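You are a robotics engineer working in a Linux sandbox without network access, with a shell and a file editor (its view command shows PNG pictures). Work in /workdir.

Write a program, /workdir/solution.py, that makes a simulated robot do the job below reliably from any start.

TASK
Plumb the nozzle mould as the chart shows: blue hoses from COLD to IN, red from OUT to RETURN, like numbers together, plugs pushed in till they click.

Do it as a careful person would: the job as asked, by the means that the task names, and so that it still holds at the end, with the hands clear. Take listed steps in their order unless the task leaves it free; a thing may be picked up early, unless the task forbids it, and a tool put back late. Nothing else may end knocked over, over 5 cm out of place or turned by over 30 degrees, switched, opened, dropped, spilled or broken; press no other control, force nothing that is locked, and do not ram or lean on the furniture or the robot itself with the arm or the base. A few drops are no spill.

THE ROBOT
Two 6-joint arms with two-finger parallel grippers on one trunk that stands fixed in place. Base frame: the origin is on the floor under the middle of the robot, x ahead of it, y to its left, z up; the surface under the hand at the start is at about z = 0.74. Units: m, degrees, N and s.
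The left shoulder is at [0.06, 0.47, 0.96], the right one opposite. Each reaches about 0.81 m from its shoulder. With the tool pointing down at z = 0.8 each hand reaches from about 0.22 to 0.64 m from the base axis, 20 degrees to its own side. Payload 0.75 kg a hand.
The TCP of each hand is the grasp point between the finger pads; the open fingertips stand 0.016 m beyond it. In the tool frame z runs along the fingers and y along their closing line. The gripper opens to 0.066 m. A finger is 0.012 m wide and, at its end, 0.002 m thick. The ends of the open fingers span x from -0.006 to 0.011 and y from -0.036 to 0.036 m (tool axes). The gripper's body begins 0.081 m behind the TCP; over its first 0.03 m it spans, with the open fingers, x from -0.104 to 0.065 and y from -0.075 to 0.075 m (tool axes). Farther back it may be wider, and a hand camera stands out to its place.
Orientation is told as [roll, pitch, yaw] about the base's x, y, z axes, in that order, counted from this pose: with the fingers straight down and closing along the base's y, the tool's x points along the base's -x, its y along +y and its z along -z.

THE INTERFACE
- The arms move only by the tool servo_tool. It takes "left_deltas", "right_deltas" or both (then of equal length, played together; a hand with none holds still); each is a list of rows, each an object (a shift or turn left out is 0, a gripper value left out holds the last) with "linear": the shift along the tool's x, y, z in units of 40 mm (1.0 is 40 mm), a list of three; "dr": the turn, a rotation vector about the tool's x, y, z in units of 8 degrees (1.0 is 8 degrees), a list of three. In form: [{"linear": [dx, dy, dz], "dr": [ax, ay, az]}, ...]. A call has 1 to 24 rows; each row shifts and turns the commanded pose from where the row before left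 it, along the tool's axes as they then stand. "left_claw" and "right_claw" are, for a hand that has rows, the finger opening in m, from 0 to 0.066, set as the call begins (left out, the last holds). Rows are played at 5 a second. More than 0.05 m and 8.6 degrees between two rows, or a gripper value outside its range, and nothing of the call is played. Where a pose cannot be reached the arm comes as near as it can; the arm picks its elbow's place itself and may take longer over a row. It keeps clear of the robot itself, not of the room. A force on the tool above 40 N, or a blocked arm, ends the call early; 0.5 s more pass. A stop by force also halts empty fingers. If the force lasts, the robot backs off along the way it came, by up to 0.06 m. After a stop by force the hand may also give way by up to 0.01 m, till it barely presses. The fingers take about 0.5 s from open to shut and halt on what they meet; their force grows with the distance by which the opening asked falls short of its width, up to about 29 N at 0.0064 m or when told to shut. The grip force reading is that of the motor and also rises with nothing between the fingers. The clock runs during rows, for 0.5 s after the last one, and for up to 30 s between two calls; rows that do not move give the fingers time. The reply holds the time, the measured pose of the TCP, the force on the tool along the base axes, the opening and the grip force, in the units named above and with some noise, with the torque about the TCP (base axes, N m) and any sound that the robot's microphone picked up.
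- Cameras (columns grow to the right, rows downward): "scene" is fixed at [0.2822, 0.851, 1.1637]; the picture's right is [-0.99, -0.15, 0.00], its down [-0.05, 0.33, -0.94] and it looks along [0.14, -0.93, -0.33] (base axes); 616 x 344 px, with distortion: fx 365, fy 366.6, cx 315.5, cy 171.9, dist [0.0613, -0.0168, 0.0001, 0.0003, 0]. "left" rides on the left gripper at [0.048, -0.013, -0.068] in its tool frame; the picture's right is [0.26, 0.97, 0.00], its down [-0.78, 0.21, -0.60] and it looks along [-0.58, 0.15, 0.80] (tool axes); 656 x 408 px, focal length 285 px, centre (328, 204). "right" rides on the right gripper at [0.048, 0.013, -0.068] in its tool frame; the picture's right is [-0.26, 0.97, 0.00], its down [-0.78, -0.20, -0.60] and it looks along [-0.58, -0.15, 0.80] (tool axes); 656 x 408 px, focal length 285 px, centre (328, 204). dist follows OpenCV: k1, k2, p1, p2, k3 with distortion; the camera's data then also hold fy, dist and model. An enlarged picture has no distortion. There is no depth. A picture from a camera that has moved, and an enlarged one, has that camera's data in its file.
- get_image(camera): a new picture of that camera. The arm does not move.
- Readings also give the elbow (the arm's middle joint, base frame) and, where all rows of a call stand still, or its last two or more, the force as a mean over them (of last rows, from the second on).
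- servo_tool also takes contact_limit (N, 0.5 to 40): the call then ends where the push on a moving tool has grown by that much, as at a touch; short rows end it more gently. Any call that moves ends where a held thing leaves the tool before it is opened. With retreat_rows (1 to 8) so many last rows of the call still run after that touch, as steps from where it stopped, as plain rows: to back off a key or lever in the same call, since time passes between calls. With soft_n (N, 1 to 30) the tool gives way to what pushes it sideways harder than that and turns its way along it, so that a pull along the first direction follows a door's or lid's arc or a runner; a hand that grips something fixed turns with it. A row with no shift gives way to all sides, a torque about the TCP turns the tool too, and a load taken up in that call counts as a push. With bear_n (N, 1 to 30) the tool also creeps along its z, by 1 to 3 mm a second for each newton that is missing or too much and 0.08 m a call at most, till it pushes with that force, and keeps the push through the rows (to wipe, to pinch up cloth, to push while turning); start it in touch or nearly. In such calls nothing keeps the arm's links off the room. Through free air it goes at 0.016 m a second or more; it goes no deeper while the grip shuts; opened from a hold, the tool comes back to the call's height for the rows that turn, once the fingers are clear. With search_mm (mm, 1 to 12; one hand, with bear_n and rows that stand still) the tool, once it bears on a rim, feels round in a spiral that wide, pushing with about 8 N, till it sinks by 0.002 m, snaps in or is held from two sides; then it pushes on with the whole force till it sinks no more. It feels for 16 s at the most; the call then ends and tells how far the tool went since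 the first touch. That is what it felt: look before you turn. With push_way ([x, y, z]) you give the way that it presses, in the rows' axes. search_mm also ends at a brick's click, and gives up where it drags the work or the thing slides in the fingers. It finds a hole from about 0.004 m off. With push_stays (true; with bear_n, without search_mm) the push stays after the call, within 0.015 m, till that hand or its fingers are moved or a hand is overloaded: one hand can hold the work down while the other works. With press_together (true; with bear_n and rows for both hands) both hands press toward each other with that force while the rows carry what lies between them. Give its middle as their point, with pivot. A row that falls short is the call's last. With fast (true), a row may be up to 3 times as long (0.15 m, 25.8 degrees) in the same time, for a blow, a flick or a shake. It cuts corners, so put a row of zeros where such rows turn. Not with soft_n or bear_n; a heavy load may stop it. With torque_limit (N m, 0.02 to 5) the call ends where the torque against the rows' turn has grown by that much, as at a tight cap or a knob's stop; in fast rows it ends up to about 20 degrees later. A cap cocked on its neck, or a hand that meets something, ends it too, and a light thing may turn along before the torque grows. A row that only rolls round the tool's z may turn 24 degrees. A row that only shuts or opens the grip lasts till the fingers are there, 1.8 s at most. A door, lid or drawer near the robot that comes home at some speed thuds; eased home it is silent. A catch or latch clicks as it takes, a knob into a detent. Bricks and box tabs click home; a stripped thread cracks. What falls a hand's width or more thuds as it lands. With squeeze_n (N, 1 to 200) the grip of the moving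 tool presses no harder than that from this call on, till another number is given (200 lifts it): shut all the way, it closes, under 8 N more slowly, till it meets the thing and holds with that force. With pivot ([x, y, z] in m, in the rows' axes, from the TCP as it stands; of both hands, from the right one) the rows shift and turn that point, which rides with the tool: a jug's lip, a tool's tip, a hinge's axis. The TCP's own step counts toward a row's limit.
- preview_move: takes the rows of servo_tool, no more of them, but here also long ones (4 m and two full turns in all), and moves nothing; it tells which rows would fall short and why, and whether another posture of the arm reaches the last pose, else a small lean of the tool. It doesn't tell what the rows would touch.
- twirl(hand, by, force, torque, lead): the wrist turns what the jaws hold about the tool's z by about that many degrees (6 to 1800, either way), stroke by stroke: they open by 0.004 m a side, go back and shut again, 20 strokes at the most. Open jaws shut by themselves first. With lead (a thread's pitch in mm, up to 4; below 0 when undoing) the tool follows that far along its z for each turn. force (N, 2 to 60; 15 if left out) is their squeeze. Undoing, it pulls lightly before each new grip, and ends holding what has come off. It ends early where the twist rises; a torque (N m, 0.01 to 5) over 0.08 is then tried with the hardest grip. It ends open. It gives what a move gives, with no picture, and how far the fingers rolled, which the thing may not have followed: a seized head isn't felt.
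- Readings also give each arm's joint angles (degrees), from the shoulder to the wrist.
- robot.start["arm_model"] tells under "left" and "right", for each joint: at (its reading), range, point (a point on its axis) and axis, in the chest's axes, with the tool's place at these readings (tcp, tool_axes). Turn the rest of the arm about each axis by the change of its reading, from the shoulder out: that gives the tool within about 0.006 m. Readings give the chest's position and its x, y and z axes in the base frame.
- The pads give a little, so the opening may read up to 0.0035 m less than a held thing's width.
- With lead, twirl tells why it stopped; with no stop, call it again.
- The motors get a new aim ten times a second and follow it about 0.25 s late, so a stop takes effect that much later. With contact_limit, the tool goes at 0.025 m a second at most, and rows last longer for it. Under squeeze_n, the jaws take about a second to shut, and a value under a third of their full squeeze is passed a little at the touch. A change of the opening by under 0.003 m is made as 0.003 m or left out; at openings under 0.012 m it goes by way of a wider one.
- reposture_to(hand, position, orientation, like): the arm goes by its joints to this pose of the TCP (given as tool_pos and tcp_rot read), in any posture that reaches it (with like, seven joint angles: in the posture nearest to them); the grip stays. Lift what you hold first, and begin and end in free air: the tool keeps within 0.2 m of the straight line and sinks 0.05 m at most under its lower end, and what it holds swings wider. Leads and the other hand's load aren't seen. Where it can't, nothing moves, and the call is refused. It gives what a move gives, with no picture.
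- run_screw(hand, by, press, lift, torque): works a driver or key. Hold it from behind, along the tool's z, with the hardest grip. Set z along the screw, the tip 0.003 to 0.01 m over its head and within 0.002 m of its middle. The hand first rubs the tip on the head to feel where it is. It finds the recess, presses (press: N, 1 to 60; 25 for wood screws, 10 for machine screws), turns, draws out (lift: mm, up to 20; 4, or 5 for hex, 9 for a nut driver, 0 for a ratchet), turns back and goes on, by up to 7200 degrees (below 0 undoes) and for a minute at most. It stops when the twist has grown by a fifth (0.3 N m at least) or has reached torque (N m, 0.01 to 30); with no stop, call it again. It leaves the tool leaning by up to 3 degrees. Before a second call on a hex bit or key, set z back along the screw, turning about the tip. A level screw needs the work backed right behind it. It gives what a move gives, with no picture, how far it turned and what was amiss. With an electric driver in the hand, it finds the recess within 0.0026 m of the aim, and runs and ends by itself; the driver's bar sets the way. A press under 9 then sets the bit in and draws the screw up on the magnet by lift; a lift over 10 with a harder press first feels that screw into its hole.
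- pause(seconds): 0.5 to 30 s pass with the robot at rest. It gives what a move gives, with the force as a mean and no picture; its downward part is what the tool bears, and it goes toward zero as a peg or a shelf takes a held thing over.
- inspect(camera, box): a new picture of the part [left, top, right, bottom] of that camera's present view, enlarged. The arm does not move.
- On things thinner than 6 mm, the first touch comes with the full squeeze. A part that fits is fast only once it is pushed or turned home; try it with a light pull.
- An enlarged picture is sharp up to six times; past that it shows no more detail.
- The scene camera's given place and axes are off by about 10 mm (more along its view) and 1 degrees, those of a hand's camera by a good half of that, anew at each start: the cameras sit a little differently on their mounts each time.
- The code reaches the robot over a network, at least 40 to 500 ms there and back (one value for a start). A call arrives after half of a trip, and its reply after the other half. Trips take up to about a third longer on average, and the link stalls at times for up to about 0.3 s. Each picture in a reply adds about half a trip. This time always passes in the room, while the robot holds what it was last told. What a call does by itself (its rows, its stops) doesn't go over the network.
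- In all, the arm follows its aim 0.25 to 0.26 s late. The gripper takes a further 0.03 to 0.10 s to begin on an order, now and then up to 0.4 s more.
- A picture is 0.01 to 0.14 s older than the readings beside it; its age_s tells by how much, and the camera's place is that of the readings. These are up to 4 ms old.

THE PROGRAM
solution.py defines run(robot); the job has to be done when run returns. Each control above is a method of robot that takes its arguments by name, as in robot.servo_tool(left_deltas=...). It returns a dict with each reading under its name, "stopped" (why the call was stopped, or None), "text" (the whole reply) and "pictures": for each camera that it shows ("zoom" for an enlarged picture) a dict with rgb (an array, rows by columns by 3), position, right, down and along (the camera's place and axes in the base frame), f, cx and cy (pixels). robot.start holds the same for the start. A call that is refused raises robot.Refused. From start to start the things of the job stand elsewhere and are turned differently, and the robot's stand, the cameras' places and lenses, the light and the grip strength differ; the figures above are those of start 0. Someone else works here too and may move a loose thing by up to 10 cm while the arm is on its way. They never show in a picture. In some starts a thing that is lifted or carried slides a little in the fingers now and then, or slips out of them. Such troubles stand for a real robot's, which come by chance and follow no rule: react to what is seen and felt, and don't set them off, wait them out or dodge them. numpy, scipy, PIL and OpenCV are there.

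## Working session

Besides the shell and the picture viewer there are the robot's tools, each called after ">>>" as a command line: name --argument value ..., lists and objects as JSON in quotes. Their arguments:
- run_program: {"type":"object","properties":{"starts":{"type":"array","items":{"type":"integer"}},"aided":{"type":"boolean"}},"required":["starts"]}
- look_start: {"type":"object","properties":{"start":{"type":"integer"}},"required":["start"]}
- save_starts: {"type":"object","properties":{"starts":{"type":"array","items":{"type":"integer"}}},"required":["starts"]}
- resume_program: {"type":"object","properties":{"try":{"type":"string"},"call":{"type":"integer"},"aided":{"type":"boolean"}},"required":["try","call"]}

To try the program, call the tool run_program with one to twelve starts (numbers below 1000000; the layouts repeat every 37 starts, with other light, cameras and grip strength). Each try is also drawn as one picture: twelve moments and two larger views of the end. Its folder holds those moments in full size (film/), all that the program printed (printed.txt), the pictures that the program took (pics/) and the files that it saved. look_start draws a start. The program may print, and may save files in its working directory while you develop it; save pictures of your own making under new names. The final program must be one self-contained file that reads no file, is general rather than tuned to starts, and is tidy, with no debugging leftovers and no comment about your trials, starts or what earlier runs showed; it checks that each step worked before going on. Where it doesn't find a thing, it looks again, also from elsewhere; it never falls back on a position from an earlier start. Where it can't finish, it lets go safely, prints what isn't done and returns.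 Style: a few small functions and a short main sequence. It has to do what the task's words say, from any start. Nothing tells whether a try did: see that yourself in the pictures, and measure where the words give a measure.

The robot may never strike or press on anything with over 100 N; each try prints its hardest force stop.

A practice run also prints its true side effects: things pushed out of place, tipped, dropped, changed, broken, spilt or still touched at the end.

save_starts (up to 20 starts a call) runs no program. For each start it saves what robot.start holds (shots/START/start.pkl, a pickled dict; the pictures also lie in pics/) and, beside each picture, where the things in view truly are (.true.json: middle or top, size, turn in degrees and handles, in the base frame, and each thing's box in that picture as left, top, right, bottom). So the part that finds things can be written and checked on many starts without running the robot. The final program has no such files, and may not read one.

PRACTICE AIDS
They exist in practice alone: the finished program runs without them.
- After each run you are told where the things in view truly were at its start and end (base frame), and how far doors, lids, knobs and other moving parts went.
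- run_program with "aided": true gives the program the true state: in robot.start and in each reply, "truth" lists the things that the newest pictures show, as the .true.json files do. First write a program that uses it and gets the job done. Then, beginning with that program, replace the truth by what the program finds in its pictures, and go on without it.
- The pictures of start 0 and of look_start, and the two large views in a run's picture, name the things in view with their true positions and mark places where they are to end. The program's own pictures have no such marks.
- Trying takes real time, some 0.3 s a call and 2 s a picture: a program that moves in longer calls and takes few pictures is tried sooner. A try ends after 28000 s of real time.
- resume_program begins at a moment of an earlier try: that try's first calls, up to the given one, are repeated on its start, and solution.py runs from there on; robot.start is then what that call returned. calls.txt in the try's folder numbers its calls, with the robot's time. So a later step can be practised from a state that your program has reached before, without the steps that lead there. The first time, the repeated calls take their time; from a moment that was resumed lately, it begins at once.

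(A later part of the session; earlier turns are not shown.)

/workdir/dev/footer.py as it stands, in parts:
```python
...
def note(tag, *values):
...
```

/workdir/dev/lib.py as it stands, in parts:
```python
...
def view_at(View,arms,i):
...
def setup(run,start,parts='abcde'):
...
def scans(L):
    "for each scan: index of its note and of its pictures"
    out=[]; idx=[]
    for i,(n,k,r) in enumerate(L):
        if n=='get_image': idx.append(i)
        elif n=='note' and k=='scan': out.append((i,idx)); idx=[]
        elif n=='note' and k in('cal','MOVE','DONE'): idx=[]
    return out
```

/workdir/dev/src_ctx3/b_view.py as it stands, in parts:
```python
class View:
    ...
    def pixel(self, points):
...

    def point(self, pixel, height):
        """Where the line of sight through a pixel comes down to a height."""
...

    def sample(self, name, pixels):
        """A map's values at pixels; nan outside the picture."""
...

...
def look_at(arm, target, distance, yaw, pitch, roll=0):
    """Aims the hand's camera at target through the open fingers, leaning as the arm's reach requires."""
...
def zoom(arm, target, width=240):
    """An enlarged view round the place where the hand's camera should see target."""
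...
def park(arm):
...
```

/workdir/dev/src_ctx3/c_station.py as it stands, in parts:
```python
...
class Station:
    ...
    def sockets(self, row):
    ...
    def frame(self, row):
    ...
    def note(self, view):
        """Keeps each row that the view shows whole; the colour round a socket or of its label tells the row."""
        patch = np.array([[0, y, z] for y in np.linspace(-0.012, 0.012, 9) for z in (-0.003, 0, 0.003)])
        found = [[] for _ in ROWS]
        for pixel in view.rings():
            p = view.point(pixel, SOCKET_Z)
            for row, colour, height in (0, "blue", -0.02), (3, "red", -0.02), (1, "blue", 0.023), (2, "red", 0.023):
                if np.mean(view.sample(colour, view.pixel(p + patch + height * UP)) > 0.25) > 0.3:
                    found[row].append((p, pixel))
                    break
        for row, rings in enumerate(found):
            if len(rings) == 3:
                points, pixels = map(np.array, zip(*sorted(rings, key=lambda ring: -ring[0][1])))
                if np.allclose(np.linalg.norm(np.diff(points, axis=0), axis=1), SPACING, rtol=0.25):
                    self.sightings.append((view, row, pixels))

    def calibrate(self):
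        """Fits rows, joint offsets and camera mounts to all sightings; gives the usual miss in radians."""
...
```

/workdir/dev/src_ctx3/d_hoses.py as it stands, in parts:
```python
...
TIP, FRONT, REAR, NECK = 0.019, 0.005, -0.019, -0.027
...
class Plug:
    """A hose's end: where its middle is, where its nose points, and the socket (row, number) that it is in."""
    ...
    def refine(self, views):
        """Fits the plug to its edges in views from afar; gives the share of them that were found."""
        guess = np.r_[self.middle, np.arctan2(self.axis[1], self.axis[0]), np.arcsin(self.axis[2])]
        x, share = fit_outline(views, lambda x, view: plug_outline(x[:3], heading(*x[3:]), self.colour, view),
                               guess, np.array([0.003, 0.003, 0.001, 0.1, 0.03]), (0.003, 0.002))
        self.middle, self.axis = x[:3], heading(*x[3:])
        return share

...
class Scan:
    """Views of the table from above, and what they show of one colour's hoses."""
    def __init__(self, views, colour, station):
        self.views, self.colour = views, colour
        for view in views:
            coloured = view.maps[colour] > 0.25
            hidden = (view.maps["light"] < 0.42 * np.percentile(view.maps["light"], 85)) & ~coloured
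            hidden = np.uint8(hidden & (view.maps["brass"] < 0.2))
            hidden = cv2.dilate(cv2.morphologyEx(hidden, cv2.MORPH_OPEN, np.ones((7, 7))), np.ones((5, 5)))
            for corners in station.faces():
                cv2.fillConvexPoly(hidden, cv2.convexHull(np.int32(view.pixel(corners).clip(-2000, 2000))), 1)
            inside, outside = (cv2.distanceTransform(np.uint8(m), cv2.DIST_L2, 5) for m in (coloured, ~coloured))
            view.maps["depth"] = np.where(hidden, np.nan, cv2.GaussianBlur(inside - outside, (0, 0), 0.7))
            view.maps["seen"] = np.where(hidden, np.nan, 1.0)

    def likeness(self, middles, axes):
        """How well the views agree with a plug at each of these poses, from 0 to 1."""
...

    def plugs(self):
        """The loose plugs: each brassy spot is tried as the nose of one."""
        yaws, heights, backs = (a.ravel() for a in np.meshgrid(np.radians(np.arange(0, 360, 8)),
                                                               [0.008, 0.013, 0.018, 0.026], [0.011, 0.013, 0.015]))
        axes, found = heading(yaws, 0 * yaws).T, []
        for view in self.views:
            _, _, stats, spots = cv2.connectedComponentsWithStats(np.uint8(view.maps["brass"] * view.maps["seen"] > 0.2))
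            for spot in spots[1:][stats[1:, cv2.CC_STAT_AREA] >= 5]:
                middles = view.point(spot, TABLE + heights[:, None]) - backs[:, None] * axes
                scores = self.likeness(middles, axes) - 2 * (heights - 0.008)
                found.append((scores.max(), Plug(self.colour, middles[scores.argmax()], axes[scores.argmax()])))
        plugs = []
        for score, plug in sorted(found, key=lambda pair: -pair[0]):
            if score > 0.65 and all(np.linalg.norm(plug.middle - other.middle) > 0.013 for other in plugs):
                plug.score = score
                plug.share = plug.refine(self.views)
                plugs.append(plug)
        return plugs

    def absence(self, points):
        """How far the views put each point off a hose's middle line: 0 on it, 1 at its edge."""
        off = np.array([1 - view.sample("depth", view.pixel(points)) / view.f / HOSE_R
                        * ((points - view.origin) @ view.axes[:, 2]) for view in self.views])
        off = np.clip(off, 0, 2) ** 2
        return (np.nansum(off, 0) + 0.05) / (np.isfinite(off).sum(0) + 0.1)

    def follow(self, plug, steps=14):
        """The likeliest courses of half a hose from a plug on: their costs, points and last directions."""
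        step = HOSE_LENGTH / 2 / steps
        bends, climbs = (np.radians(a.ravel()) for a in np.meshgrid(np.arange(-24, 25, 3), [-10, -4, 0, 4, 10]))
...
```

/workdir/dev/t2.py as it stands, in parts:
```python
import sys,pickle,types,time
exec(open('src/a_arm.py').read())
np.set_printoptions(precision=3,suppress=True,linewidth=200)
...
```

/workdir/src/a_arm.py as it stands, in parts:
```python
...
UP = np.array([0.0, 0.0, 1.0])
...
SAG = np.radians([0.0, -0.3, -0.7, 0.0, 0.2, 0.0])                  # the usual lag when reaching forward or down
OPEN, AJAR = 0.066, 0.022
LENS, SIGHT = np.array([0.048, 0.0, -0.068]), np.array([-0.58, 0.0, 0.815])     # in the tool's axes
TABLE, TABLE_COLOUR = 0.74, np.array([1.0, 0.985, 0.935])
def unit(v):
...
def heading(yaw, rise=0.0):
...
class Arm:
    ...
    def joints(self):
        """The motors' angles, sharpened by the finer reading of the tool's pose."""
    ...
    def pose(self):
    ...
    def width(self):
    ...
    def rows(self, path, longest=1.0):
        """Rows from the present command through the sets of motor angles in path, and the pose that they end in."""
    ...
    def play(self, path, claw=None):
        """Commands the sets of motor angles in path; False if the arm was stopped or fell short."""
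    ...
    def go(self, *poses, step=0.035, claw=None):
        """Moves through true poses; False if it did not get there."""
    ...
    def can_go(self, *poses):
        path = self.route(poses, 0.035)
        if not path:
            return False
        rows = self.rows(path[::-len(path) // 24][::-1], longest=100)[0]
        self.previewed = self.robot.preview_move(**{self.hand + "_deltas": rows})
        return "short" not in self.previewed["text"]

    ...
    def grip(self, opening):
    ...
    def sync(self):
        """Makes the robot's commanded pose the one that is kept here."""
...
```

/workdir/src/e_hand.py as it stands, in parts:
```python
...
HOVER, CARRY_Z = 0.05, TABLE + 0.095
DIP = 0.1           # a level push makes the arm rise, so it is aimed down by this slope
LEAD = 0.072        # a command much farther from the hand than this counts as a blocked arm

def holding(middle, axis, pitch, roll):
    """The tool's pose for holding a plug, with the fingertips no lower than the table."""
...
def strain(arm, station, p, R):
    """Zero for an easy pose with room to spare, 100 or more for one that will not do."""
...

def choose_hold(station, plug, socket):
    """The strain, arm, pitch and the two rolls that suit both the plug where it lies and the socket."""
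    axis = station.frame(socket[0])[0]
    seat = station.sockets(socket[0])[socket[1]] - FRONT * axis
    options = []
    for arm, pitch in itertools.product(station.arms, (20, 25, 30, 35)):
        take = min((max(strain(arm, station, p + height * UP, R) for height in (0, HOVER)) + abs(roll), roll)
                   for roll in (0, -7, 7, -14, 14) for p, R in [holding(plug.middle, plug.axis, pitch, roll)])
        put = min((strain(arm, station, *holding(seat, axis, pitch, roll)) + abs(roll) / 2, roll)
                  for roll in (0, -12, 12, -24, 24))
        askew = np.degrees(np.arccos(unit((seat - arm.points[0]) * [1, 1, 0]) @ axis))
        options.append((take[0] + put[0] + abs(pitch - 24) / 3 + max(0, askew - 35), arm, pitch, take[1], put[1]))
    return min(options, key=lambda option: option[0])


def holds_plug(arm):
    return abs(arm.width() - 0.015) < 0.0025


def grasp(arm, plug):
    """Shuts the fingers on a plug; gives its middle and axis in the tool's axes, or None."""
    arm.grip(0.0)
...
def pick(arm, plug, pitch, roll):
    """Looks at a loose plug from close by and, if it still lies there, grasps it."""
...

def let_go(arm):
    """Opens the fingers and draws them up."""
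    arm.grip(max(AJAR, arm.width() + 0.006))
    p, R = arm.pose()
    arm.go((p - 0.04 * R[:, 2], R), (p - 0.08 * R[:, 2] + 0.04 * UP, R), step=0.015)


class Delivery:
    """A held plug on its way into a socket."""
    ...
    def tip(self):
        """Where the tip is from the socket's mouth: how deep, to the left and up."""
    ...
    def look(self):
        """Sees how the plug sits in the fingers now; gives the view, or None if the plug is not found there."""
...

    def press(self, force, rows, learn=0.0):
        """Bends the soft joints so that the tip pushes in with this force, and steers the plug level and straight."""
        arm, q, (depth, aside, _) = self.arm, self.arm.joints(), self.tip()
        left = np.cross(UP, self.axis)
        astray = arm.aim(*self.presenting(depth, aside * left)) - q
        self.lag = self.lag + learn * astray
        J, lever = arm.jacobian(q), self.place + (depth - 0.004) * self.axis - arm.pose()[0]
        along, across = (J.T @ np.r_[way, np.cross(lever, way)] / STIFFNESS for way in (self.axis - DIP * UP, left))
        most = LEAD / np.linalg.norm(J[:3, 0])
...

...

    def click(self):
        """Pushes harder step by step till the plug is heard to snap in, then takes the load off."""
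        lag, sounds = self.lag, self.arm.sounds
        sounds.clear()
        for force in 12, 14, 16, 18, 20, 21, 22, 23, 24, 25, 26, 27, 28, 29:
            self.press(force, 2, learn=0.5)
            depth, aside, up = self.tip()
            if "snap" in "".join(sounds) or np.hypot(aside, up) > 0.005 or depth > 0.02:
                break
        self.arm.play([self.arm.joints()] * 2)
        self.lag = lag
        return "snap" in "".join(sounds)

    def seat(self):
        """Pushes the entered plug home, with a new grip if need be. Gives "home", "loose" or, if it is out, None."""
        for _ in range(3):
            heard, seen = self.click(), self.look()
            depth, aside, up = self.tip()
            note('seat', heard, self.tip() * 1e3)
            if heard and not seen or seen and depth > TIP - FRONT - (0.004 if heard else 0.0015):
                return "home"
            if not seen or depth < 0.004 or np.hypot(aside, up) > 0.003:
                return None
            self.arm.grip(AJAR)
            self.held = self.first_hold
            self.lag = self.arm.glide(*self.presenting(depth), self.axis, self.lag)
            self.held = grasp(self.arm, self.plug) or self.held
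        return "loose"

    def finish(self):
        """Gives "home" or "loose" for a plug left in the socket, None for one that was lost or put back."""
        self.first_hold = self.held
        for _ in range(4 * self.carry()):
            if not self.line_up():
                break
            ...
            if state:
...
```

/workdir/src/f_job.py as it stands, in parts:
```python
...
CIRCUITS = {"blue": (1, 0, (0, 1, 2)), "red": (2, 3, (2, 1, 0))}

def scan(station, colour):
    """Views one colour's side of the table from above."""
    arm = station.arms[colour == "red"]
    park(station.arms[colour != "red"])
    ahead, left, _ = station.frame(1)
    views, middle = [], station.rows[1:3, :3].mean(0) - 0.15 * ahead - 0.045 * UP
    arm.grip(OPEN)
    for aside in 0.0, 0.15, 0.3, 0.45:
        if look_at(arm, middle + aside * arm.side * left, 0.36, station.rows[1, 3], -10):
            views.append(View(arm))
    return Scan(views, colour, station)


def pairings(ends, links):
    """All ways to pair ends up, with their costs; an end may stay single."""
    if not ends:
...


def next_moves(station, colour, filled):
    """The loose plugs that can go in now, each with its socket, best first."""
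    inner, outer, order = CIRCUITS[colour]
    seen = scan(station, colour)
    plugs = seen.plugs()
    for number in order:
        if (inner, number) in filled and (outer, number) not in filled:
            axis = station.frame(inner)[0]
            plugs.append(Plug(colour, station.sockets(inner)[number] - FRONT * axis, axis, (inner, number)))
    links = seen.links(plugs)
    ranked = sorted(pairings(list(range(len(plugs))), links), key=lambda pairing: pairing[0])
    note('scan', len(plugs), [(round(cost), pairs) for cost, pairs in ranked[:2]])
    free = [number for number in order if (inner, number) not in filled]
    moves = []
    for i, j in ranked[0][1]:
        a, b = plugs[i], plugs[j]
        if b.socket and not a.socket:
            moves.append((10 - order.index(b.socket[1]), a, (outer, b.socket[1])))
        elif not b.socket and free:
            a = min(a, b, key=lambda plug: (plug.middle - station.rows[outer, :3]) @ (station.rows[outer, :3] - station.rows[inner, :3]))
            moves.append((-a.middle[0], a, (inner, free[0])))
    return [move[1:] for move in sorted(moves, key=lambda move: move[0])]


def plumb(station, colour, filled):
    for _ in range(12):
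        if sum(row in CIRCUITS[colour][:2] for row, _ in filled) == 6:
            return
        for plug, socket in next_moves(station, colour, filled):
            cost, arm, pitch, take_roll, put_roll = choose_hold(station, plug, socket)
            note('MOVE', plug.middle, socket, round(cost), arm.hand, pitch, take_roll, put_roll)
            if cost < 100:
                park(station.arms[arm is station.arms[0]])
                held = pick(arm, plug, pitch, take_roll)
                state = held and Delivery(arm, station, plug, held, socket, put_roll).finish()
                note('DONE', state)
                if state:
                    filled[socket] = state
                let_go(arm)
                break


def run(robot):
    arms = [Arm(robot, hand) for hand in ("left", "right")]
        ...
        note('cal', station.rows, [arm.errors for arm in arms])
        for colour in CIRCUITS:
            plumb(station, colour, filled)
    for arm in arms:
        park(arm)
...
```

View /workdir/view/a.png

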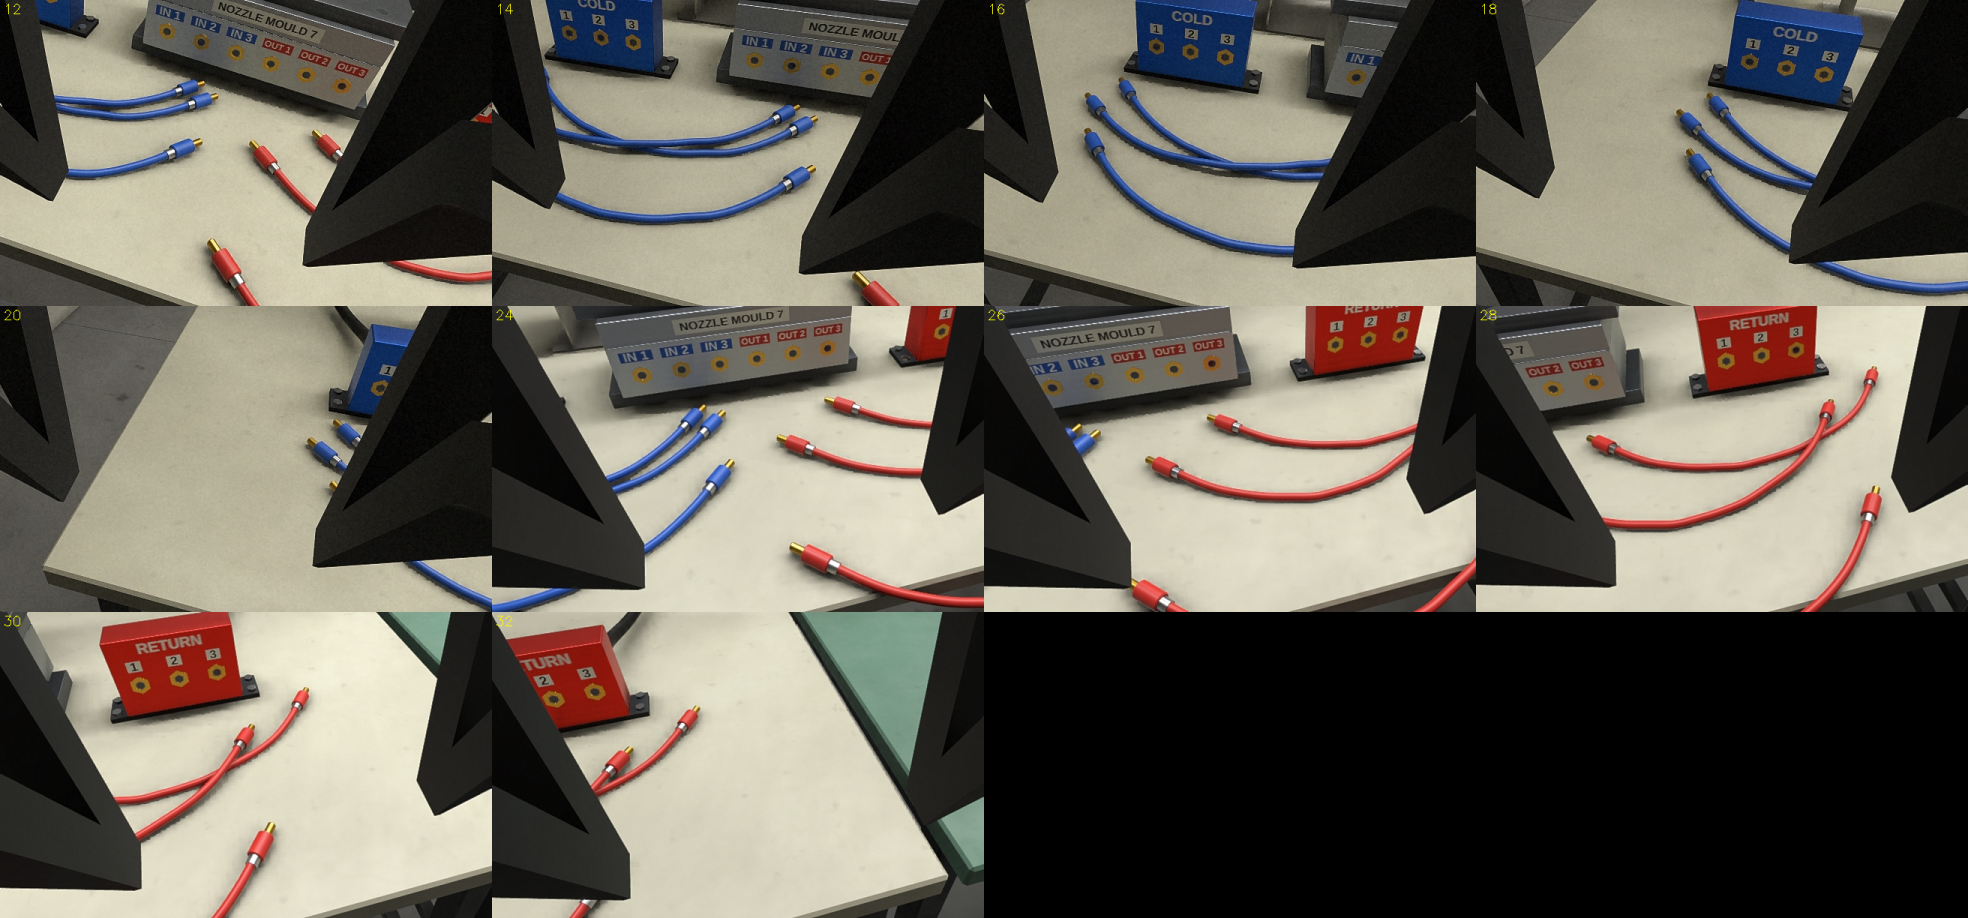

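```bash
cd /workdir; python3 - <<'E'
s=open('src/a_arm.py').read()
s=s.replace('''        self.previewed = self.robot.preview_move(**{self.hand + "_deltas": rows})
        return "short" not in self.previewed["text"]''','''        return "short" not in self.robot.preview_move(**{self.hand + "_deltas": rows})["text"]''')
open('src/a_arm.py','w').write(s)

s=open('src/d_hoses.py').read()
s=s.replace('''        self.views, self.colour = views, colour
        for view in views:
            coloured = view.maps[colour] > 0.25
            hidden = (view.maps["light"] < 0.42 * np.percentile(view.maps["light"], 85)) & ~coloured
            hidden = np.uint8(hidden & (view.maps["brass"] < 0.2))
            hidden = cv2.dilate(cv2.morphologyEx(hidden, cv2.MORPH_OPEN, np.ones((7, 7))), np.ones((5, 5)))
''','''        self.views, self.colour, self.other = views, colour, "red" if colour == "blue" else "blue"
        for view in views:
            coloured = view.maps[colour] > 0.25
            hidden = (view.maps["light"] < 0.42 * np.percentile(view.maps["light"], 85)) & ~coloured
            hidden = cv2.morphologyEx(np.uint8(hidden & (view.maps["brass"] < 0.2)), cv2.MORPH_OPEN, np.ones((11, 11)))
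            hidden = cv2.dilate(hidden | (view.maps[self.other] > 0.3), np.ones((5, 5)))
''')
a=s.index('    def plugs(self):'); b=s.index('    def absence(')
s=s[:a]+'''    def plugs(self):
        """The loose plugs: each brassy spot is tried as the nose of one."""
        poses = [(yaw, rise, height, back) for yaw in np.radians(np.arange(0, 360, 8)) for back in (0.011, 0.014)
                 for height in (0.008, 0.012, 0.017, 0.023, 0.03, 0.038, 0.046) for rise in (-0.25, 0, 0.25, 0.5)
                 if height > 0.007 + 0.028 * rise]
        yaws, rises, heights, backs = np.array(poses).T
        axes, found = heading(yaws, rises).T, []
        for view in self.views:
            near = cv2.dilate(np.uint8(view.maps[self.colour] > 0.25), np.ones((21, 21)))
            _, _, stats, spots = cv2.connectedComponentsWithStats(np.uint8(view.maps["brass"] * view.maps["seen"] > 0.2))
            for spot in spots[1:][stats[1:, cv2.CC_STAT_AREA] >= 8]:
                if near[int(spot[1]), int(spot[0])]:
                    middles = view.point(spot, TABLE + heights[:, None]) - backs[:, None] * axes
                    scores = self.likeness(middles, axes) - 1.5 * (heights - 0.008) - 0.1 * np.abs(rises)
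                    found.append((scores.max(), Plug(self.colour, middles[scores.argmax()], axes[scores.argmax()])))
        plugs = []
        for score, plug in sorted(found, key=lambda pair: -pair[0]):
            if score > 0.65 and all(np.linalg.norm(plug.middle - other.middle) > 0.013 for other in plugs):
                plug.score = score
                plug.share = plug.refine(self.views)
                plugs.append(plug)
        return plugs

    def cover(self, name, points):
        """The share of the views that show a colour at each point."""
        values = np.array([view.sample(name, view.pixel(points)) for view in self.views])
        return (values > 0.25).sum(0) / (np.isfinite(values).sum(0) + 0.1)

'''+s[b:]
s=s.replace("guess, np.array([0.003, 0.003, 0.001, 0.1, 0.03]), (0.003, 0.002))","guess, np.array([0.003, 0.003, 0.002, 0.1, 0.08]), (0.003, 0.002, 0.001))")
open('src/d_hoses.py','w').write(s)

s=open('src/e_hand.py').read()
a=s.index('def choose_hold('); b=s.index('def holds_plug(')
s=s[:a]+'''def choose_hold(station, plug, socket):
    """The arm, pitch and two rolls that best suit both the plug where it lies and the socket; None if none will do."""
    axis = station.frame(socket[0])[0]
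    seat = station.sockets(socket[0])[socket[1]] - FRONT * axis
    options = []
    for arm, pitch in itertools.product(station.arms, (15, 20, 25, 30, 35)):
        askew = np.degrees(np.arccos(unit((seat - arm.points[0]) * [1, 1, 0]) @ axis))
        put, put_roll = min((strain(arm, station, *holding(seat, axis, pitch, roll)) + abs(roll) / 2, roll)
                            for roll in (0, -12, 12, -24, 24))
        for roll in 0, -7, 7, -14, 14:
            p, R = holding(plug.middle, plug.axis, pitch, roll)
            take = max(strain(arm, station, p + height * UP, R) for height in (0, HOVER)) + abs(roll)
            cost = take + put + abs(pitch - 24) / 3 + max(0, askew - 35)
            options.append((cost, (arm, pitch, roll, put_roll), ((p + 0.1 * UP, R), (p - 0.008 * UP, R))))
    for cost, hold, poses in sorted(options, key=lambda option: option[0]):
        if cost < 100 and hold[0].can_go(*poses):
            note('hold', round(cost), hold[0].hand, *hold[1:])
            return hold


'''+s[b:]
s=s.replace('''def let_go(arm):
    """Opens the fingers and draws them up."""
    arm.grip(max(AJAR, arm.width() + 0.006))
    p, R = arm.pose()
    arm.go((p - 0.04 * R[:, 2], R), (p - 0.08 * R[:, 2] + 0.04 * UP, R), step=0.015)
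''','''def let_go(arm):
    """Opens the fingers and draws them up."""
    arm.grip(CLEAR)
    p, R = arm.pose()
    arm.go((p - 0.04 * R[:, 2], R), (p - 0.08 * R[:, 2] + 0.04 * UP, R), step=0.015)
    arm.sync()
''')
s=s.replace("def press(self, force, rows, learn=0.0):","def press(self, force, rows, learn=0.0, slope=0.0):")
s=s.replace("for way in (self.axis - DIP * UP, left))","for way in (self.axis + (slope - DIP) * UP, left))")
a=s.index('    def click('); b=s.index('    def finish(')
s=s[:a]+'''    def click(self):
        """Pushes harder step by step, at last with a wiggle, till the plug is heard to snap in; then eases off."""
        lag, sounds = self.lag, self.arm.sounds
        self.place = self.place + self.tip()[2] * UP
        sounds.clear()
        for force, slope in [(force, 0) for force in (12, 14, 16, 18, 20, 21, 22, 23, 24)] + WIGGLE:
            self.press(force, 2, 0.5, slope)
            depth, aside, up = self.tip()
            if "snap" in "".join(sounds) or np.hypot(aside, up) > 0.005 or depth > 0.02:
                break
        self.arm.play([self.arm.joints()] * 2)
        self.lag = lag
        return "snap" in "".join(sounds)

    def seat(self):
        """Pushes the entered plug home, with a new grip if need be. Gives "home", "loose" or, if it is out, None."""
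        for _ in range(3):
            if self.click():
                return "home"
            seen, (depth, aside, up) = self.look(), self.tip()
            note('seat', self.tip() * 1e3)
            if not seen or depth < 0.004 or np.hypot(aside, up) > 0.003:
                return None
            self.arm.grip(AJAR)
            self.arm.grip(0.0)
            self.look()
        return "loose"

'''+s[b:]
s=s.replace("        self.first_hold = self.held\n","")
s=s.replace("LEAD = 0.072 ","WIGGLE = [(24, -0.2), (24, 0.2), (26, -0.3), (26, 0.3), (26, 0), (28, -0.2), (28, 0.2), (29, 0)]     # force, slope\nLEAD = 0.072 ")
open('src/e_hand.py','w').write(s)
s=open('src/a_arm.py').read()
s=s.replace("OPEN, AJAR = 0.066, 0.022","OPEN, CLEAR, AJAR = 0.066, 0.034, 0.022")
open('src/a_arm.py','w').write(s)

s=open('src/f_job.py').read()
a=s.index('def scan('); b=s.index('def pairings(')
s=s[:a]+'''def scan(station, colour):
    """Views one colour's side of the table from above."""
    arm = station.arms[colour == "red"]
    park(station.arms[colour != "red"])
    ahead, left, _ = station.frame(1)
    views, middle = [], station.rows[1:3, :3].mean(0) - 0.13 * ahead - 0.045 * UP
    arm.grip(OPEN)
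    for aside in -0.02, 0.1, 0.22, 0.34, 0.46:
        target = middle + aside * arm.side * left
        if look_at(arm, target, 0.42, station.rows[1, 3], -10):
            views.append(zoom(arm, target, 390))
    return Scan(views, colour, station)


'''+s[b:]
a=s.index('def next_moves(');
s=s[:a]+'''def next_moves(station, colour, filled):
    """The loose plugs that can go in now, each with how awkward it is and its socket."""
    inner, outer, order = CIRCUITS[colour]
    seen = scan(station, colour)
    plugs = seen.plugs()
    for number in order:
        if (inner, number) in filled and (outer, number) not in filled:
            axis = station.frame(inner)[0]
            plugs.append(Plug(colour, station.sockets(inner)[number] - FRONT * axis, axis, (inner, number)))
    links = seen.links(plugs)
    ranked = sorted(pairings(list(range(len(plugs))), links), key=lambda pairing: pairing[0])
    note('scan', colour, len(plugs), [(round(cost), pairs) for cost, pairs in ranked[:2]])
    REC.log.append(('note', 'plugs', [(p.middle, p.axis, p.socket) for p in plugs]))
    free = [number for number in order if (inner, number) not in filled]
    moves = []
    for i, j in ranked[0][1]:
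        a, b = plugs[i], plugs[j]
        under = 30 * (seen.cover(seen.other, np.vstack([a.middle, links[i, j][1], b.middle])).max() > 0.6)
        if b.socket and not a.socket:
            moves.append((15 - order.index(b.socket[1]) + under, a, (outer, b.socket[1])))
        elif not b.socket and free:
            a = min(a, b, key=lambda plug: (plug.middle - station.rows[outer, :3]) @ (station.rows[outer, :3] - station.rows[inner, :3]))
            moves.append((10 * (station.rows[inner, 0] - a.middle[0]) + under, a, (inner, free[0])))
    return moves


def plumb(station, filled):
    colours, failures = list(CIRCUITS), []
    for _ in range(20):
        moves = []
        for colour in colours:
            if sum(row in CIRCUITS[colour][:2] for row, _ in filled) < 6 and not any(move[0] < 25 for move in moves):
                moves += [(cost + 40 * sum(np.linalg.norm(plug.middle - at) < 0.01 for at in failures), plug, socket)
                          for cost, plug, socket in next_moves(station, colour, filled)]
        if not moves:
            return
        for cost, plug, socket in sorted(moves, key=lambda move: move[0]):
            note('MOVE', round(cost), plug.middle, socket)
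            hold = choose_hold(station, plug, socket)
            if hold:
                arm, pitch, take_roll, put_roll = hold
                park(station.arms[arm is station.arms[0]])
                failures.append(plug.middle)
                held = pick(arm, plug, pitch, take_roll)
                state = held and Delivery(arm, station, plug, held, socket, put_roll).finish()
                note('DONE', state)
                if state:
                    filled[socket] = state
                let_go(arm)
                colours.sort(key=lambda colour: colour != plug.colour)
                break
        else:
            return


'''+s[s.index('def run('):]
s=s.replace('''        for colour in CIRCUITS:
            plumb(station, colour, filled)
''','''        plumb(station, filled)
''')
open('src/f_job.py','w').write(s)
s=open('dev/lib.py').read()
s=s.replace("if n=='get_image': idx.append(i)","if n in('get_image','inspect'): idx.append(i)")
open('dev/lib.py','w').write(s)
E
sh dev/build.sh; cd dev; cat > t13.py <<'E'
from lib import *
ns,L,arms,st=setup(26,0,'abcd'); globals().update(ns)
for a,col in zip(arms,('blue','red')):
    V=[view_at(View,arms,i) for i,(n,k,r) in enumerate(L) if n=='inspect' and k['camera']==a.hand]
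    t0=time.time(); sc=Scan(V,col,st); P=sc.plugs(); t1=time.time(); K=sc.links(P); t2=time.time()
    for p in P: print(p.middle,p.axis,round(p.score,2),round(p.share,2))
    print(t1-t0,t2-t1,[(k,round(K[k][0])) for k in sorted(K,key=lambda k:K[k][0])[:6]])
E
python3 t13.py
```

```text
[ 0.4092 -0.0224  0.749 ] [ 0.7591 -0.6509  0.0088] 0.96 1.0
[ 0.4949 -0.0239  0.7475] [ 0.7431 -0.6691 -0.0057] 0.94 0.99
[0.4078 0.3287 0.7468] [ 0.7512  0.6598 -0.0196] 0.92 0.99
[0.4698 0.353  0.7478] [ 0.6751  0.7376 -0.0132] 0.91 1.0
[0.5127 0.3253 0.7465] [ 0.7663  0.6424 -0.0106] 0.87 1.0
[ 0.5084 -0.0029  0.7499] [ 0.7567 -0.6536 -0.0143] 0.83 0.99
1.721172571182251 0.8176865577697754 [((3, 5), 10), ((1, 4), 12), ((0, 2), 13), ((4, 5), 16), ((1, 3), 34), ((3, 4), 162)]
[ 0.3231 -0.4333  0.7475] [ 0.8011 -0.5984  0.0073] 0.96 1.0
[ 0.4355 -0.1035  0.7469] [0.6925 0.7213 0.0087] 0.95 1.0
[ 0.2952 -0.0844  0.7467] [ 0.7103  0.7039 -0.0088] 0.95 0.97
[ 0.4874 -0.1752  0.7472] [0.6937 0.7202 0.0114] 0.93 1.0
[ 0.5197 -0.5237  0.7468] [ 0.8286 -0.5595  0.0206] 0.88 0.99
[ 0.4687 -0.4428  0.7479] [ 0.8478 -0.5228 -0.0887] 0.86 0.99
1.8066327571868896 0.7663707733154297 [((3, 4), 10), ((1, 5), 10), ((0, 2), 23), ((3, 5), 442), ((1, 3), 680), ((1, 4), 951)]
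```

>>> run_program --starts '[2,3,4,5,6,7,8,9,10,11,12,13]' --aided true

```text
start 2: the program did not end by itself; ended at 134 s after 74 calls; force stops 0; side effects: none; picture: runs/027_start2/film.png
truly, at the start (base frame, m): blue hose middle [0.286, 0.193, 0.745]; blue hose plug middle [0.383, 0.354, 0.748], turned -60.0 degrees; blue hose plug middle [0.318, 0.009, 0.748], turned -142.0 degrees; blue hose middle [0.467, 0.258, 0.75]; blue hose plug middle [0.586, 0.402, 0.748], turned -68.0 degrees; blue hose plug middle [0.47, 0.071, 0.748], turned -150.0 degrees; blue hose middle [0.41, 0.12, 0.745]; blue hose plug middle [0.452, 0.303, 0.748], turned -41.0 degrees; blue hose plug middle [0.499, -0.045, 0.748], turned -123.0 degrees; red hose middle [0.38, -0.354, 0.748]; red hose plug middle [0.491, -0.212, 0.748], turned -70.0 degrees; red hose plug middle [0.42, -0.527, 0.748], turned -133.0 degrees; red hose middle [0.393, -0.293, 0.752]; red hose plug middle [0.366, -0.105, 0.748], turned -19.0 degrees; red hose plug middle [0.529, -0.428, 0.748], turned -110.0 degrees; red hose middle [0.391, -0.317, 0.745]
truly, at the end (base frame, m): blue hose middle [0.286, 0.193, 0.745]; blue hose plug middle [0.383, 0.354, 0.748], turned -60.0 degrees; blue hose plug middle [0.318, 0.009, 0.748], turned -142.0 degrees; blue hose middle [0.467, 0.258, 0.75]; blue hose plug middle [0.586, 0.402, 0.748], turned -68.0 degrees; blue hose plug middle [0.47, 0.071, 0.748], turned -150.0 degrees; blue hose middle [0.41, 0.12, 0.745]; blue hose plug middle [0.452, 0.303, 0.748], turned -41.0 degrees; blue hose plug middle [0.499, -0.045, 0.748], turned -123.0 degrees; red hose middle [0.38, -0.354, 0.748]; red hose plug middle [0.491, -0.212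, 0.748], turned -70.0 degrees; red hose plug middle [0.42, -0.527, 0.748], turned -133.0 degrees; red hose middle [0.393, -0.293, 0.752]; red hose plug middle [0.366, -0.105, 0.748], turned -19.0 degrees; red hose plug middle [0.529, -0.428, 0.748], turned -110.0 degrees; red hose middle [0.391, -0.317, 0.745]

start 3: the program ran to its end; ended at 1416 s after 635 calls; force stops 0; side effects: none; picture: runs/027_start3/film.png
truly, at the start (base frame, m): blue hose middle [0.4, 0.245, 0.748]; blue hose plug middle [0.432, 0.425, 0.748], turned -41.0 degrees; blue hose plug middle [0.508, 0.097, 0.748], turned -113.0 degrees; blue hose middle [0.33, 0.157, 0.747]; blue hose plug middle [0.402, 0.327, 0.748], turned -53.0 degrees; blue hose plug middle [0.396, -0.017, 0.748], turned -131.0 degrees; blue hose middle [0.439, 0.207, 0.745]; blue hose plug middle [0.514, 0.377, 0.748], turned -55.0 degrees; blue hose plug middle [0.491, 0.024, 0.748], turned -140.0 degrees; red hose middle [0.323, -0.195, 0.747]; red hose plug middle [0.325, -0.008, 0.748], turned -29.0 degrees; red hose plug middle [0.446, -0.334, 0.748], turned -109.0 degrees; red hose middle [0.439, -0.358, 0.745]; red hose plug middle [0.523, -0.19, 0.748], turned -55.0 degrees; red hose plug middle [0.486, -0.539, 0.748], turned -137.0 degrees; red hose middle [0.418, -0.216, 0.751]
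truly, at the end (base frame, m): blue hose middle [0.453, 0.177, 0.776]; blue hose plug middle [0.545, 0.3, 0.79], turned -90.0 degrees; blue hose plug middle [0.544, 0.053, 0.79], turned -91.0 degrees; blue hose middle [0.453, 0.087, 0.781]; blue hose plug middle [0.545, 0.21, 0.79], turned -91.0 degrees; blue hose plug middle [0.545, -0.037, 0.79], turned -90.0 degrees; blue hose middle [0.455, 0.131, 0.773]; blue hose plug middle [0.545, 0.255, 0.79], turned -90.0 degrees; blue hose plug middle [0.545, 0.008, 0.79], turned -91.0 degrees; red hose middle [0.453, -0.207, 0.78]; red hose plug middle [0.545, -0.083, 0.79], turned -90.0 degrees; red hose plug middle [0.545, -0.33, 0.79], turned -90.0 degrees; red hose middle [0.454, -0.297, 0.777]; red hose plug middle [0.545, -0.173, 0.79], turned -90.0 degrees; red hose plug middle [0.545, -0.42, 0.79], turned -89.0 degrees; red hose middle [0.453, -0.249, 0.792]
filled 12 []
calls 994 real 1288 cpu 103

start 4: the simulator could not run this start; take another

start 5: the simulator could not run this start; take another

start 6: the program ran to its end; ended at 1007 s after 545 calls; force stops 0; side effects: none; picture: runs/027_start6/film.png
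truly, at the start (base frame, m): blue hose middle [0.276, 0.143, 0.745]; blue hose plug middle [0.329, 0.323, 0.748], turned -45.0 degrees; blue hose plug middle [0.355, -0.027, 0.748], turned -127.0 degrees; blue hose middle [0.413, 0.236, 0.747]; blue hose plug middle [0.494, 0.401, 0.748], turned -56.0 degrees; blue hose plug middle [0.473, 0.061, 0.748], turned -131.0 degrees; blue hose middle [0.45, 0.121, 0.745]; blue hose plug middle [0.515, 0.297, 0.748], turned -50.0 degrees; blue hose plug middle [0.516, -0.055, 0.748], turned -131.0 degrees; red hose middle [0.273, -0.29, 0.745]; red hose plug middle [0.316, -0.108, 0.748], turned -42.0 degrees; red hose plug middle [0.36, -0.456, 0.748], turned -124.0 degrees; red hose middle [0.48, -0.381, 0.745]; red hose plug middle [0.476, -0.194, 0.748], turned -27.0 degrees; red hose plug middle [0.606, -0.52, 0.748], turned -109.0 degrees; red hose middle [0.372, -0.26, 0.745]
truly, at the end (base frame, m): blue hose middle [0.453, 0.086, 0.782]; blue hose plug middle [0.545, 0.21, 0.79], turned -90.0 degrees; blue hose middle [0.453, 0.131, 0.778]; blue hose plug middle [0.545, 0.255, 0.79], turned -90.0 degrees; blue hose middle [0.454, 0.176, 0.775]; blue hose plug middle [0.545, 0.3, 0.79], turned -91.0 degrees; red hose middle [0.453, -0.207, 0.784]; red hose plug middle [0.545, -0.33, 0.79], turned -89.0 degrees; red hose middle [0.453, -0.296, 0.776]; red hose plug middle [0.545, -0.173, 0.79], turned -89.0 degrees; red hose plug middle [0.544, -0.42, 0.79], turned -90.0 degrees; red hose middle [0.453, -0.251, 0.78]; red hose plug middle [0.545, -0.128, 0.79], turned -90.0 degrees; red hose plug middle [0.545, -0.375, 0.79], turned -90.0 degrees
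filled 12 []
calls 858 real 1143 cpu 92

start 7: the program ran to its end; ended at 1063 s after 523 calls; force stops 0; side effects: none; picture: runs/027_start7/film.png
truly, at the start (base frame, m): blue hose middle [0.369, 0.215, 0.752]; blue hose plug middle [0.429, 0.392, 0.748], turned -47.0 degrees; blue hose plug middle [0.44, 0.042, 0.748], turned -129.0 degrees; blue hose middle [0.29, 0.08, 0.745]; blue hose plug middle [0.345, 0.259, 0.748], turned -46.0 degrees; blue hose plug middle [0.366, -0.092, 0.748], turned -128.0 degrees; blue hose middle [0.382, 0.128, 0.745]; blue hose plug middle [0.422, 0.312, 0.748], turned -41.0 degrees; blue hose plug middle [0.472, -0.036, 0.748], turned -123.0 degrees; red hose middle [0.235, -0.348, 0.745]; red hose plug middle [0.289, -0.169, 0.748], turned -45.0 degrees; red hose plug middle [0.312, -0.519, 0.748], turned -127.0 degrees; red hose middle [0.3, -0.341, 0.745]; red hose plug middle [0.36, -0.163, 0.748], turned -47.0 degrees; red hose plug middle [0.371, -0.514, 0.748], turned -129.0 degrees; red hose middle [0.395, -0.266, 0.745]
truly, at the end (base frame, m): blue hose middle [0.403, 0.082, 0.779]; blue hose plug middle [0.495, 0.205, 0.79], turned -90.0 degrees; blue hose plug middle [0.495, -0.042, 0.79], turned -91.0 degrees; blue hose middle [0.404, 0.036, 0.777]; blue hose plug middle [0.492, -0.087, 0.789], turned -91.0 degrees; blue hose middle [0.404, 0.127, 0.776]; blue hose plug middle [0.495, 0.25, 0.79], turned -90.0 degrees; blue hose plug middle [0.495, 0.003, 0.79], turned -91.0 degrees; red hose middle [0.403, -0.302, 0.78]; red hose plug middle [0.495, -0.178, 0.79], turned -89.0 degrees; red hose plug middle [0.495, -0.425, 0.79], turned -90.0 degrees; red hose middle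 [0.404, -0.346, 0.776]; red hose plug middle [0.495, -0.223, 0.79], turned -90.0 degrees; red hose plug middle [0.495, -0.47, 0.79], turned -90.0 degrees; red hose middle [0.404, -0.264, 0.745]; red hose plug middle [0.492, -0.105, 0.748], turned -61.0 degrees
filled 10 []
calls 793 real 1112 cpu 95

start 8: the program ran to its end; ended at 1082 s after 549 calls; force stops 0; side effects: none; picture: runs/027_start8/film.png
truly, at the start (base frame, m): blue hose middle [0.386, 0.239, 0.748]; blue hose plug middle [0.398, 0.423, 0.748], turned -35.0 degrees; blue hose plug middle [0.506, 0.095, 0.748], turned -112.0 degrees; blue hose middle [0.38, 0.167, 0.749]; blue hose plug middle [0.452, 0.343, 0.748], turned -48.0 degrees; blue hose plug middle [0.435, -0.011, 0.748], turned -132.0 degrees; blue hose middle [0.428, 0.177, 0.745]; blue hose plug middle [0.489, 0.355, 0.748], turned -47.0 degrees; blue hose plug middle [0.5, 0.005, 0.748], turned -127.0 degrees; red hose middle [0.385, -0.305, 0.748]; red hose plug middle [0.525, -0.195, 0.748], turned -87.0 degrees; red hose plug middle [0.385, -0.483, 0.748], turned -147.0 degrees; red hose middle [0.37, -0.285, 0.748]; red hose plug middle [0.435, -0.11, 0.748], turned -50.0 degrees; red hose plug middle [0.436, -0.461, 0.748], turned -132.0 degrees; red hose middle [0.436, -0.281, 0.745]
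truly, at the end (base frame, m): blue hose middle [0.453, 0.176, 0.778]; blue hose plug middle [0.545, 0.3, 0.79], turned -91.0 degrees; blue hose plug middle [0.545, 0.053, 0.79], turned -91.0 degrees; blue hose middle [0.453, 0.086, 0.781]; blue hose plug middle [0.545, 0.21, 0.79], turned -91.0 degrees; blue hose plug middle [0.545, -0.037, 0.79], turned -90.0 degrees; blue hose middle [0.454, 0.132, 0.774]; blue hose plug middle [0.544, 0.255, 0.79], turned -91.0 degrees; blue hose plug middle [0.545, 0.008, 0.79], turned -92.0 degrees; red hose middle [0.452, -0.296, 0.779]; red hose plug middle [0.544, -0.173, 0.79], turned -89.0 degrees; red hose plug middle [0.544, -0.42, 0.79], turned -91.0 degrees; red hose middle [0.474, -0.247, 0.794]; red hose plug middle [0.545, -0.128, 0.79], turned -89.0 degrees; red hose middle [0.453, -0.205, 0.775]; red hose plug middle [0.545, -0.083, 0.79], turned -90.0 degrees
filled 12 []
calls 854 real 1175 cpu 93

start 9: the simulator could not run this start; take another

start 10: the simulator could not run this start; take another

start 11: the simulator could not run this start; take another

start 12: the simulator could not run this start; take another

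start 13: the program ran to its end; ended at 1121 s after 588 calls; force stops 1, the hardest at 40 N; side effects: none; picture: runs/027_start13/film.png
truly, at the start (base frame, m): blue hose middle [0.3, 0.16, 0.752]; blue hose plug middle [0.337, 0.336, 0.748], turned -45.0 degrees; blue hose plug middle [0.408, 0.016, 0.748], turned -110.0 degrees; blue hose middle [0.317, 0.193, 0.747]; blue hose plug middle [0.431, 0.338, 0.748], turned -69.0 degrees; blue hose plug middle [0.34, 0.01, 0.748], turned -142.0 degrees; blue hose middle [0.324, 0.113, 0.745]; blue hose plug middle [0.418, 0.276, 0.748], turned -58.0 degrees; blue hose plug middle [0.362, -0.069, 0.748], turned -138.0 degrees; red hose middle [0.274, -0.386, 0.745]; red hose plug middle [0.384, -0.232, 0.748], turned -62.0 degrees; red hose plug middle [0.292, -0.57, 0.748], turned -143.0 degrees; red hose middle [0.258, -0.314, 0.748]; red hose plug middle [0.34, -0.152, 0.748], turned -60.0 degrees; red hose plug middle [0.318, -0.49, 0.748], turned -133.0 degrees; red hose middle [0.252, -0.27, 0.749]
truly, at the end (base frame, m): blue hose middle [0.352, 0.122, 0.78]; blue hose plug middle [0.445, 0.249, 0.79], turned -88.0 degrees; blue hose plug middle [0.443, 0.003, 0.79], turned -90.0 degrees; blue hose middle [0.292, 0.134, 0.753]; blue hose plug middle [0.37, 0.272, 0.748], turned -72.0 degrees; blue hose middle [0.356, 0.079, 0.77]; blue hose plug middle [0.445, 0.205, 0.79], turned -90.0 degrees; blue hose plug middle [0.445, -0.043, 0.79], turned -90.0 degrees; red hose middle [0.355, -0.347, 0.774]; red hose plug middle [0.445, -0.223, 0.79], turned -89.0 degrees; red hose plug middle [0.444, -0.47, 0.79], turned -90.0 degrees; red hose middle [0.353, -0.302, 0.778]; red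 hose plug middle [0.445, -0.178, 0.79], turned -90.0 degrees; red hose plug middle [0.444, -0.425, 0.79], turned -90.0 degrees; red hose middle [0.353, -0.256, 0.782]; red hose plug middle [0.445, -0.133, 0.79], turned -90.0 degrees
filled 10 []
calls 881 real 1182 cpu 101
```

```bash
cd /workdir; free -m; cat /sys/fs/cgroup/memory.max /sys/fs/cgroup/memory.peak 2>/dev/null; cat /sys/fs/cgroup/memory.events 2>/dev/null; df -h . | tail -1; ls -d runs/027*; ls runs/027_start2 runs/027_start4 2>&1 | head -20; tail -3 runs/027_start2/printed.txt runs/027_start2/notes.txt runs/027_start2/calls.txt | cut -c1-200; du -sh runs
```

```text
               total        used        free      shared  buff/cache   available
Mem:            3984         368        3335          13         506        3616
Swap:              0           0           0
/dev/vda        252G  3.3G   78G   5% /
runs/027_start10
runs/027_start11
runs/027_start12
runs/027_start13
runs/027_start2
runs/027_start3
runs/027_start4
runs/027_start5
runs/027_start6
runs/027_start7
runs/027_start8
runs/027_start9
runs/027_start2:
calls.txt
film
film.png
notes.txt
pics
printed.txt
solution.py

runs/027_start4:
notes.txt
pics
printed.txt
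solution.py
1.7G	runstail: option used in invalid context -- 3
```

```bash
cd /workdir; dmesg 2>/dev/null | grep -i -E "oom|killed" | tail -n 4 | cut -c1-200; for s in 2 4 5 9 10 11 12; do echo $s $(wc -l < runs/027_start$s/notes.txt) $(tail -n 1 runs/027_start$s/notes.txt | cut -c1-60) $(head -c 200 runs/027_start$s/printed.txt); done
cd dev; /usr/bin/time -v python3 t13.py 2>&1 | grep -i "maximum res"; ls -la ../runs/027_start3/log.pkl
```

```text
2 7 76 hold 20 left 35 0 0
4 0
5 4 [ 0.5 -0.4 0.8 -0. ]] [array([-0. , -0. , 0. , 0.1, -0.
9 0
10 12 90 grip 14.5 33.2 [-8.4 0.3 20.9]
11 0
12 4 [ 0.5 -0.4 0.8 0. ]] [array([ 0. , 0. , -0. , -0.1, 0.
-rw-r--r-- 1 agent agent 45364096 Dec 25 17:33 ../runs/027_start3/log.pkl
```

```bash
cd /workdir; python3 - <<'E'
s=open('src/c_station.py').read()
s=s.replace('''                    self.sightings.append((view, row, pixels))
''','''                    self.sightings.append((view, row, pixels))
        view.maps.clear()
''')
open('src/c_station.py','w').write(s)
E
cd dev; cat > sumr.py <<'E'
import sys,glob,re
run=int(sys.argv[1]); starts=sys.argv[2:] or sorted((d.split('start')[-1] for d in glob.glob(f'/workdir/runs/{run:03d}_start*')),key=int)
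for s in starts:
    try: T=open(f'/workdir/runs/{run:03d}_start{s}/notes.txt').read().splitlines()
    except Exception: continue
    out=[]; cur=None
    for l in T:
        w=l.split()
        if len(w)<2 or not w[0].isdigit(): continue
        if w[1]=='scan':
            c=[int(x) for x in re.findall(r'\((\d+), \[',l)]
            m=c[1]-c[0] if len(c)>1 else 0
            if m<30 or int(w[3])%2: out.append(f'<{w[0]} {w[2][0]}{w[3]} m{m}>')
        elif w[1]=='MOVE': cur=dict(i=w[0],s=''.join(re.findall(r'\((\d), (\d)\)',l)[0]),e=0,f='',x='')
        elif w[1]=='enter': cur['e']+=1
        elif w[1]=='seat': cur['x']+='R'
        elif w[1]=='hover' and float(w[2])<0.7: cur['x']+='h'+w[2]
        elif w[1]=='grip' and not 12.5<float(w[2])<17.5: cur['x']+='g'+w[2]
        elif w[1]=='look' and float(w[2])<0.55: cur['x']+='l'
        elif w[1]=='push' and 'snap' in l: cur['f']=w[2]
        elif w[1]=='DONE':
            ok=w[2]=='home' and cur['e']==1 and not cur['x'] and int(cur['f'] or 0)<24
            out.append(cur['s'] if ok else f"[{cur['i']} {cur['s']} e{cur['e']} f{cur['f']} {cur['x']} {w[2]}]")
        elif w[1].isupper() and w[1] not in('MOVE','DONE'): out.append(f'{{{w[0]} {w[1]}}}')
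    print(s,':',' '.join(out))
E
python3 sumr.py 27 3 6 7 8 13
```

```text
3 : 10 11 12 <254 b8 m23> 02 01 00 [437 22 e0 f  None] 22 [531 21 e3 f21  home] 20 30 31 [811 32 e0 f l None] [848 32 e4 f  None] 32
6 : [74 10 e1 f26  home] 11 12 [278 02 e1 f24  home] 01 00 22 21 20 30 31 [783 32 e2 f22  home]
7 : <70 b5 m110> 10 <130 b5 m101> 11 <194 b5 m54> [196 01 e0 f h0.53 None] 12 02 <355 b5 m101> 01 00 [476 22 e0 f g9.299999999999999 None] [510 22 e0 f g7.2 None] <543 r5 m109> 22 <601 r5 m102> [603 21 e2 f22  home] <680 r5 m54> 31 <734 r3 m101> 32 <790 r1 m0>
8 : 10 <136 b6 m6> 11 <196 b6 m7> 12 02 01 00 <443 r6 m7> [445 22 e2 f22  home] <514 r6 m9> [516 21 e0 f  None] <550 r6 m16> 21 <612 r6 m9> 31 <668 r4 m10> 32 20 [784 30 e1 f26  home]
13 : [75 10 e2 f23 h0.55 home] [148 11 e2 f22  home] [223 12 e0 f  None] [259 12 e0 f  None] 01 [365 12 e1 f  None] <414 b3 m106> 00 [478 12 e0 f h0.59 None] 22 21 20 30 31 32 <878 b1 m0>
```

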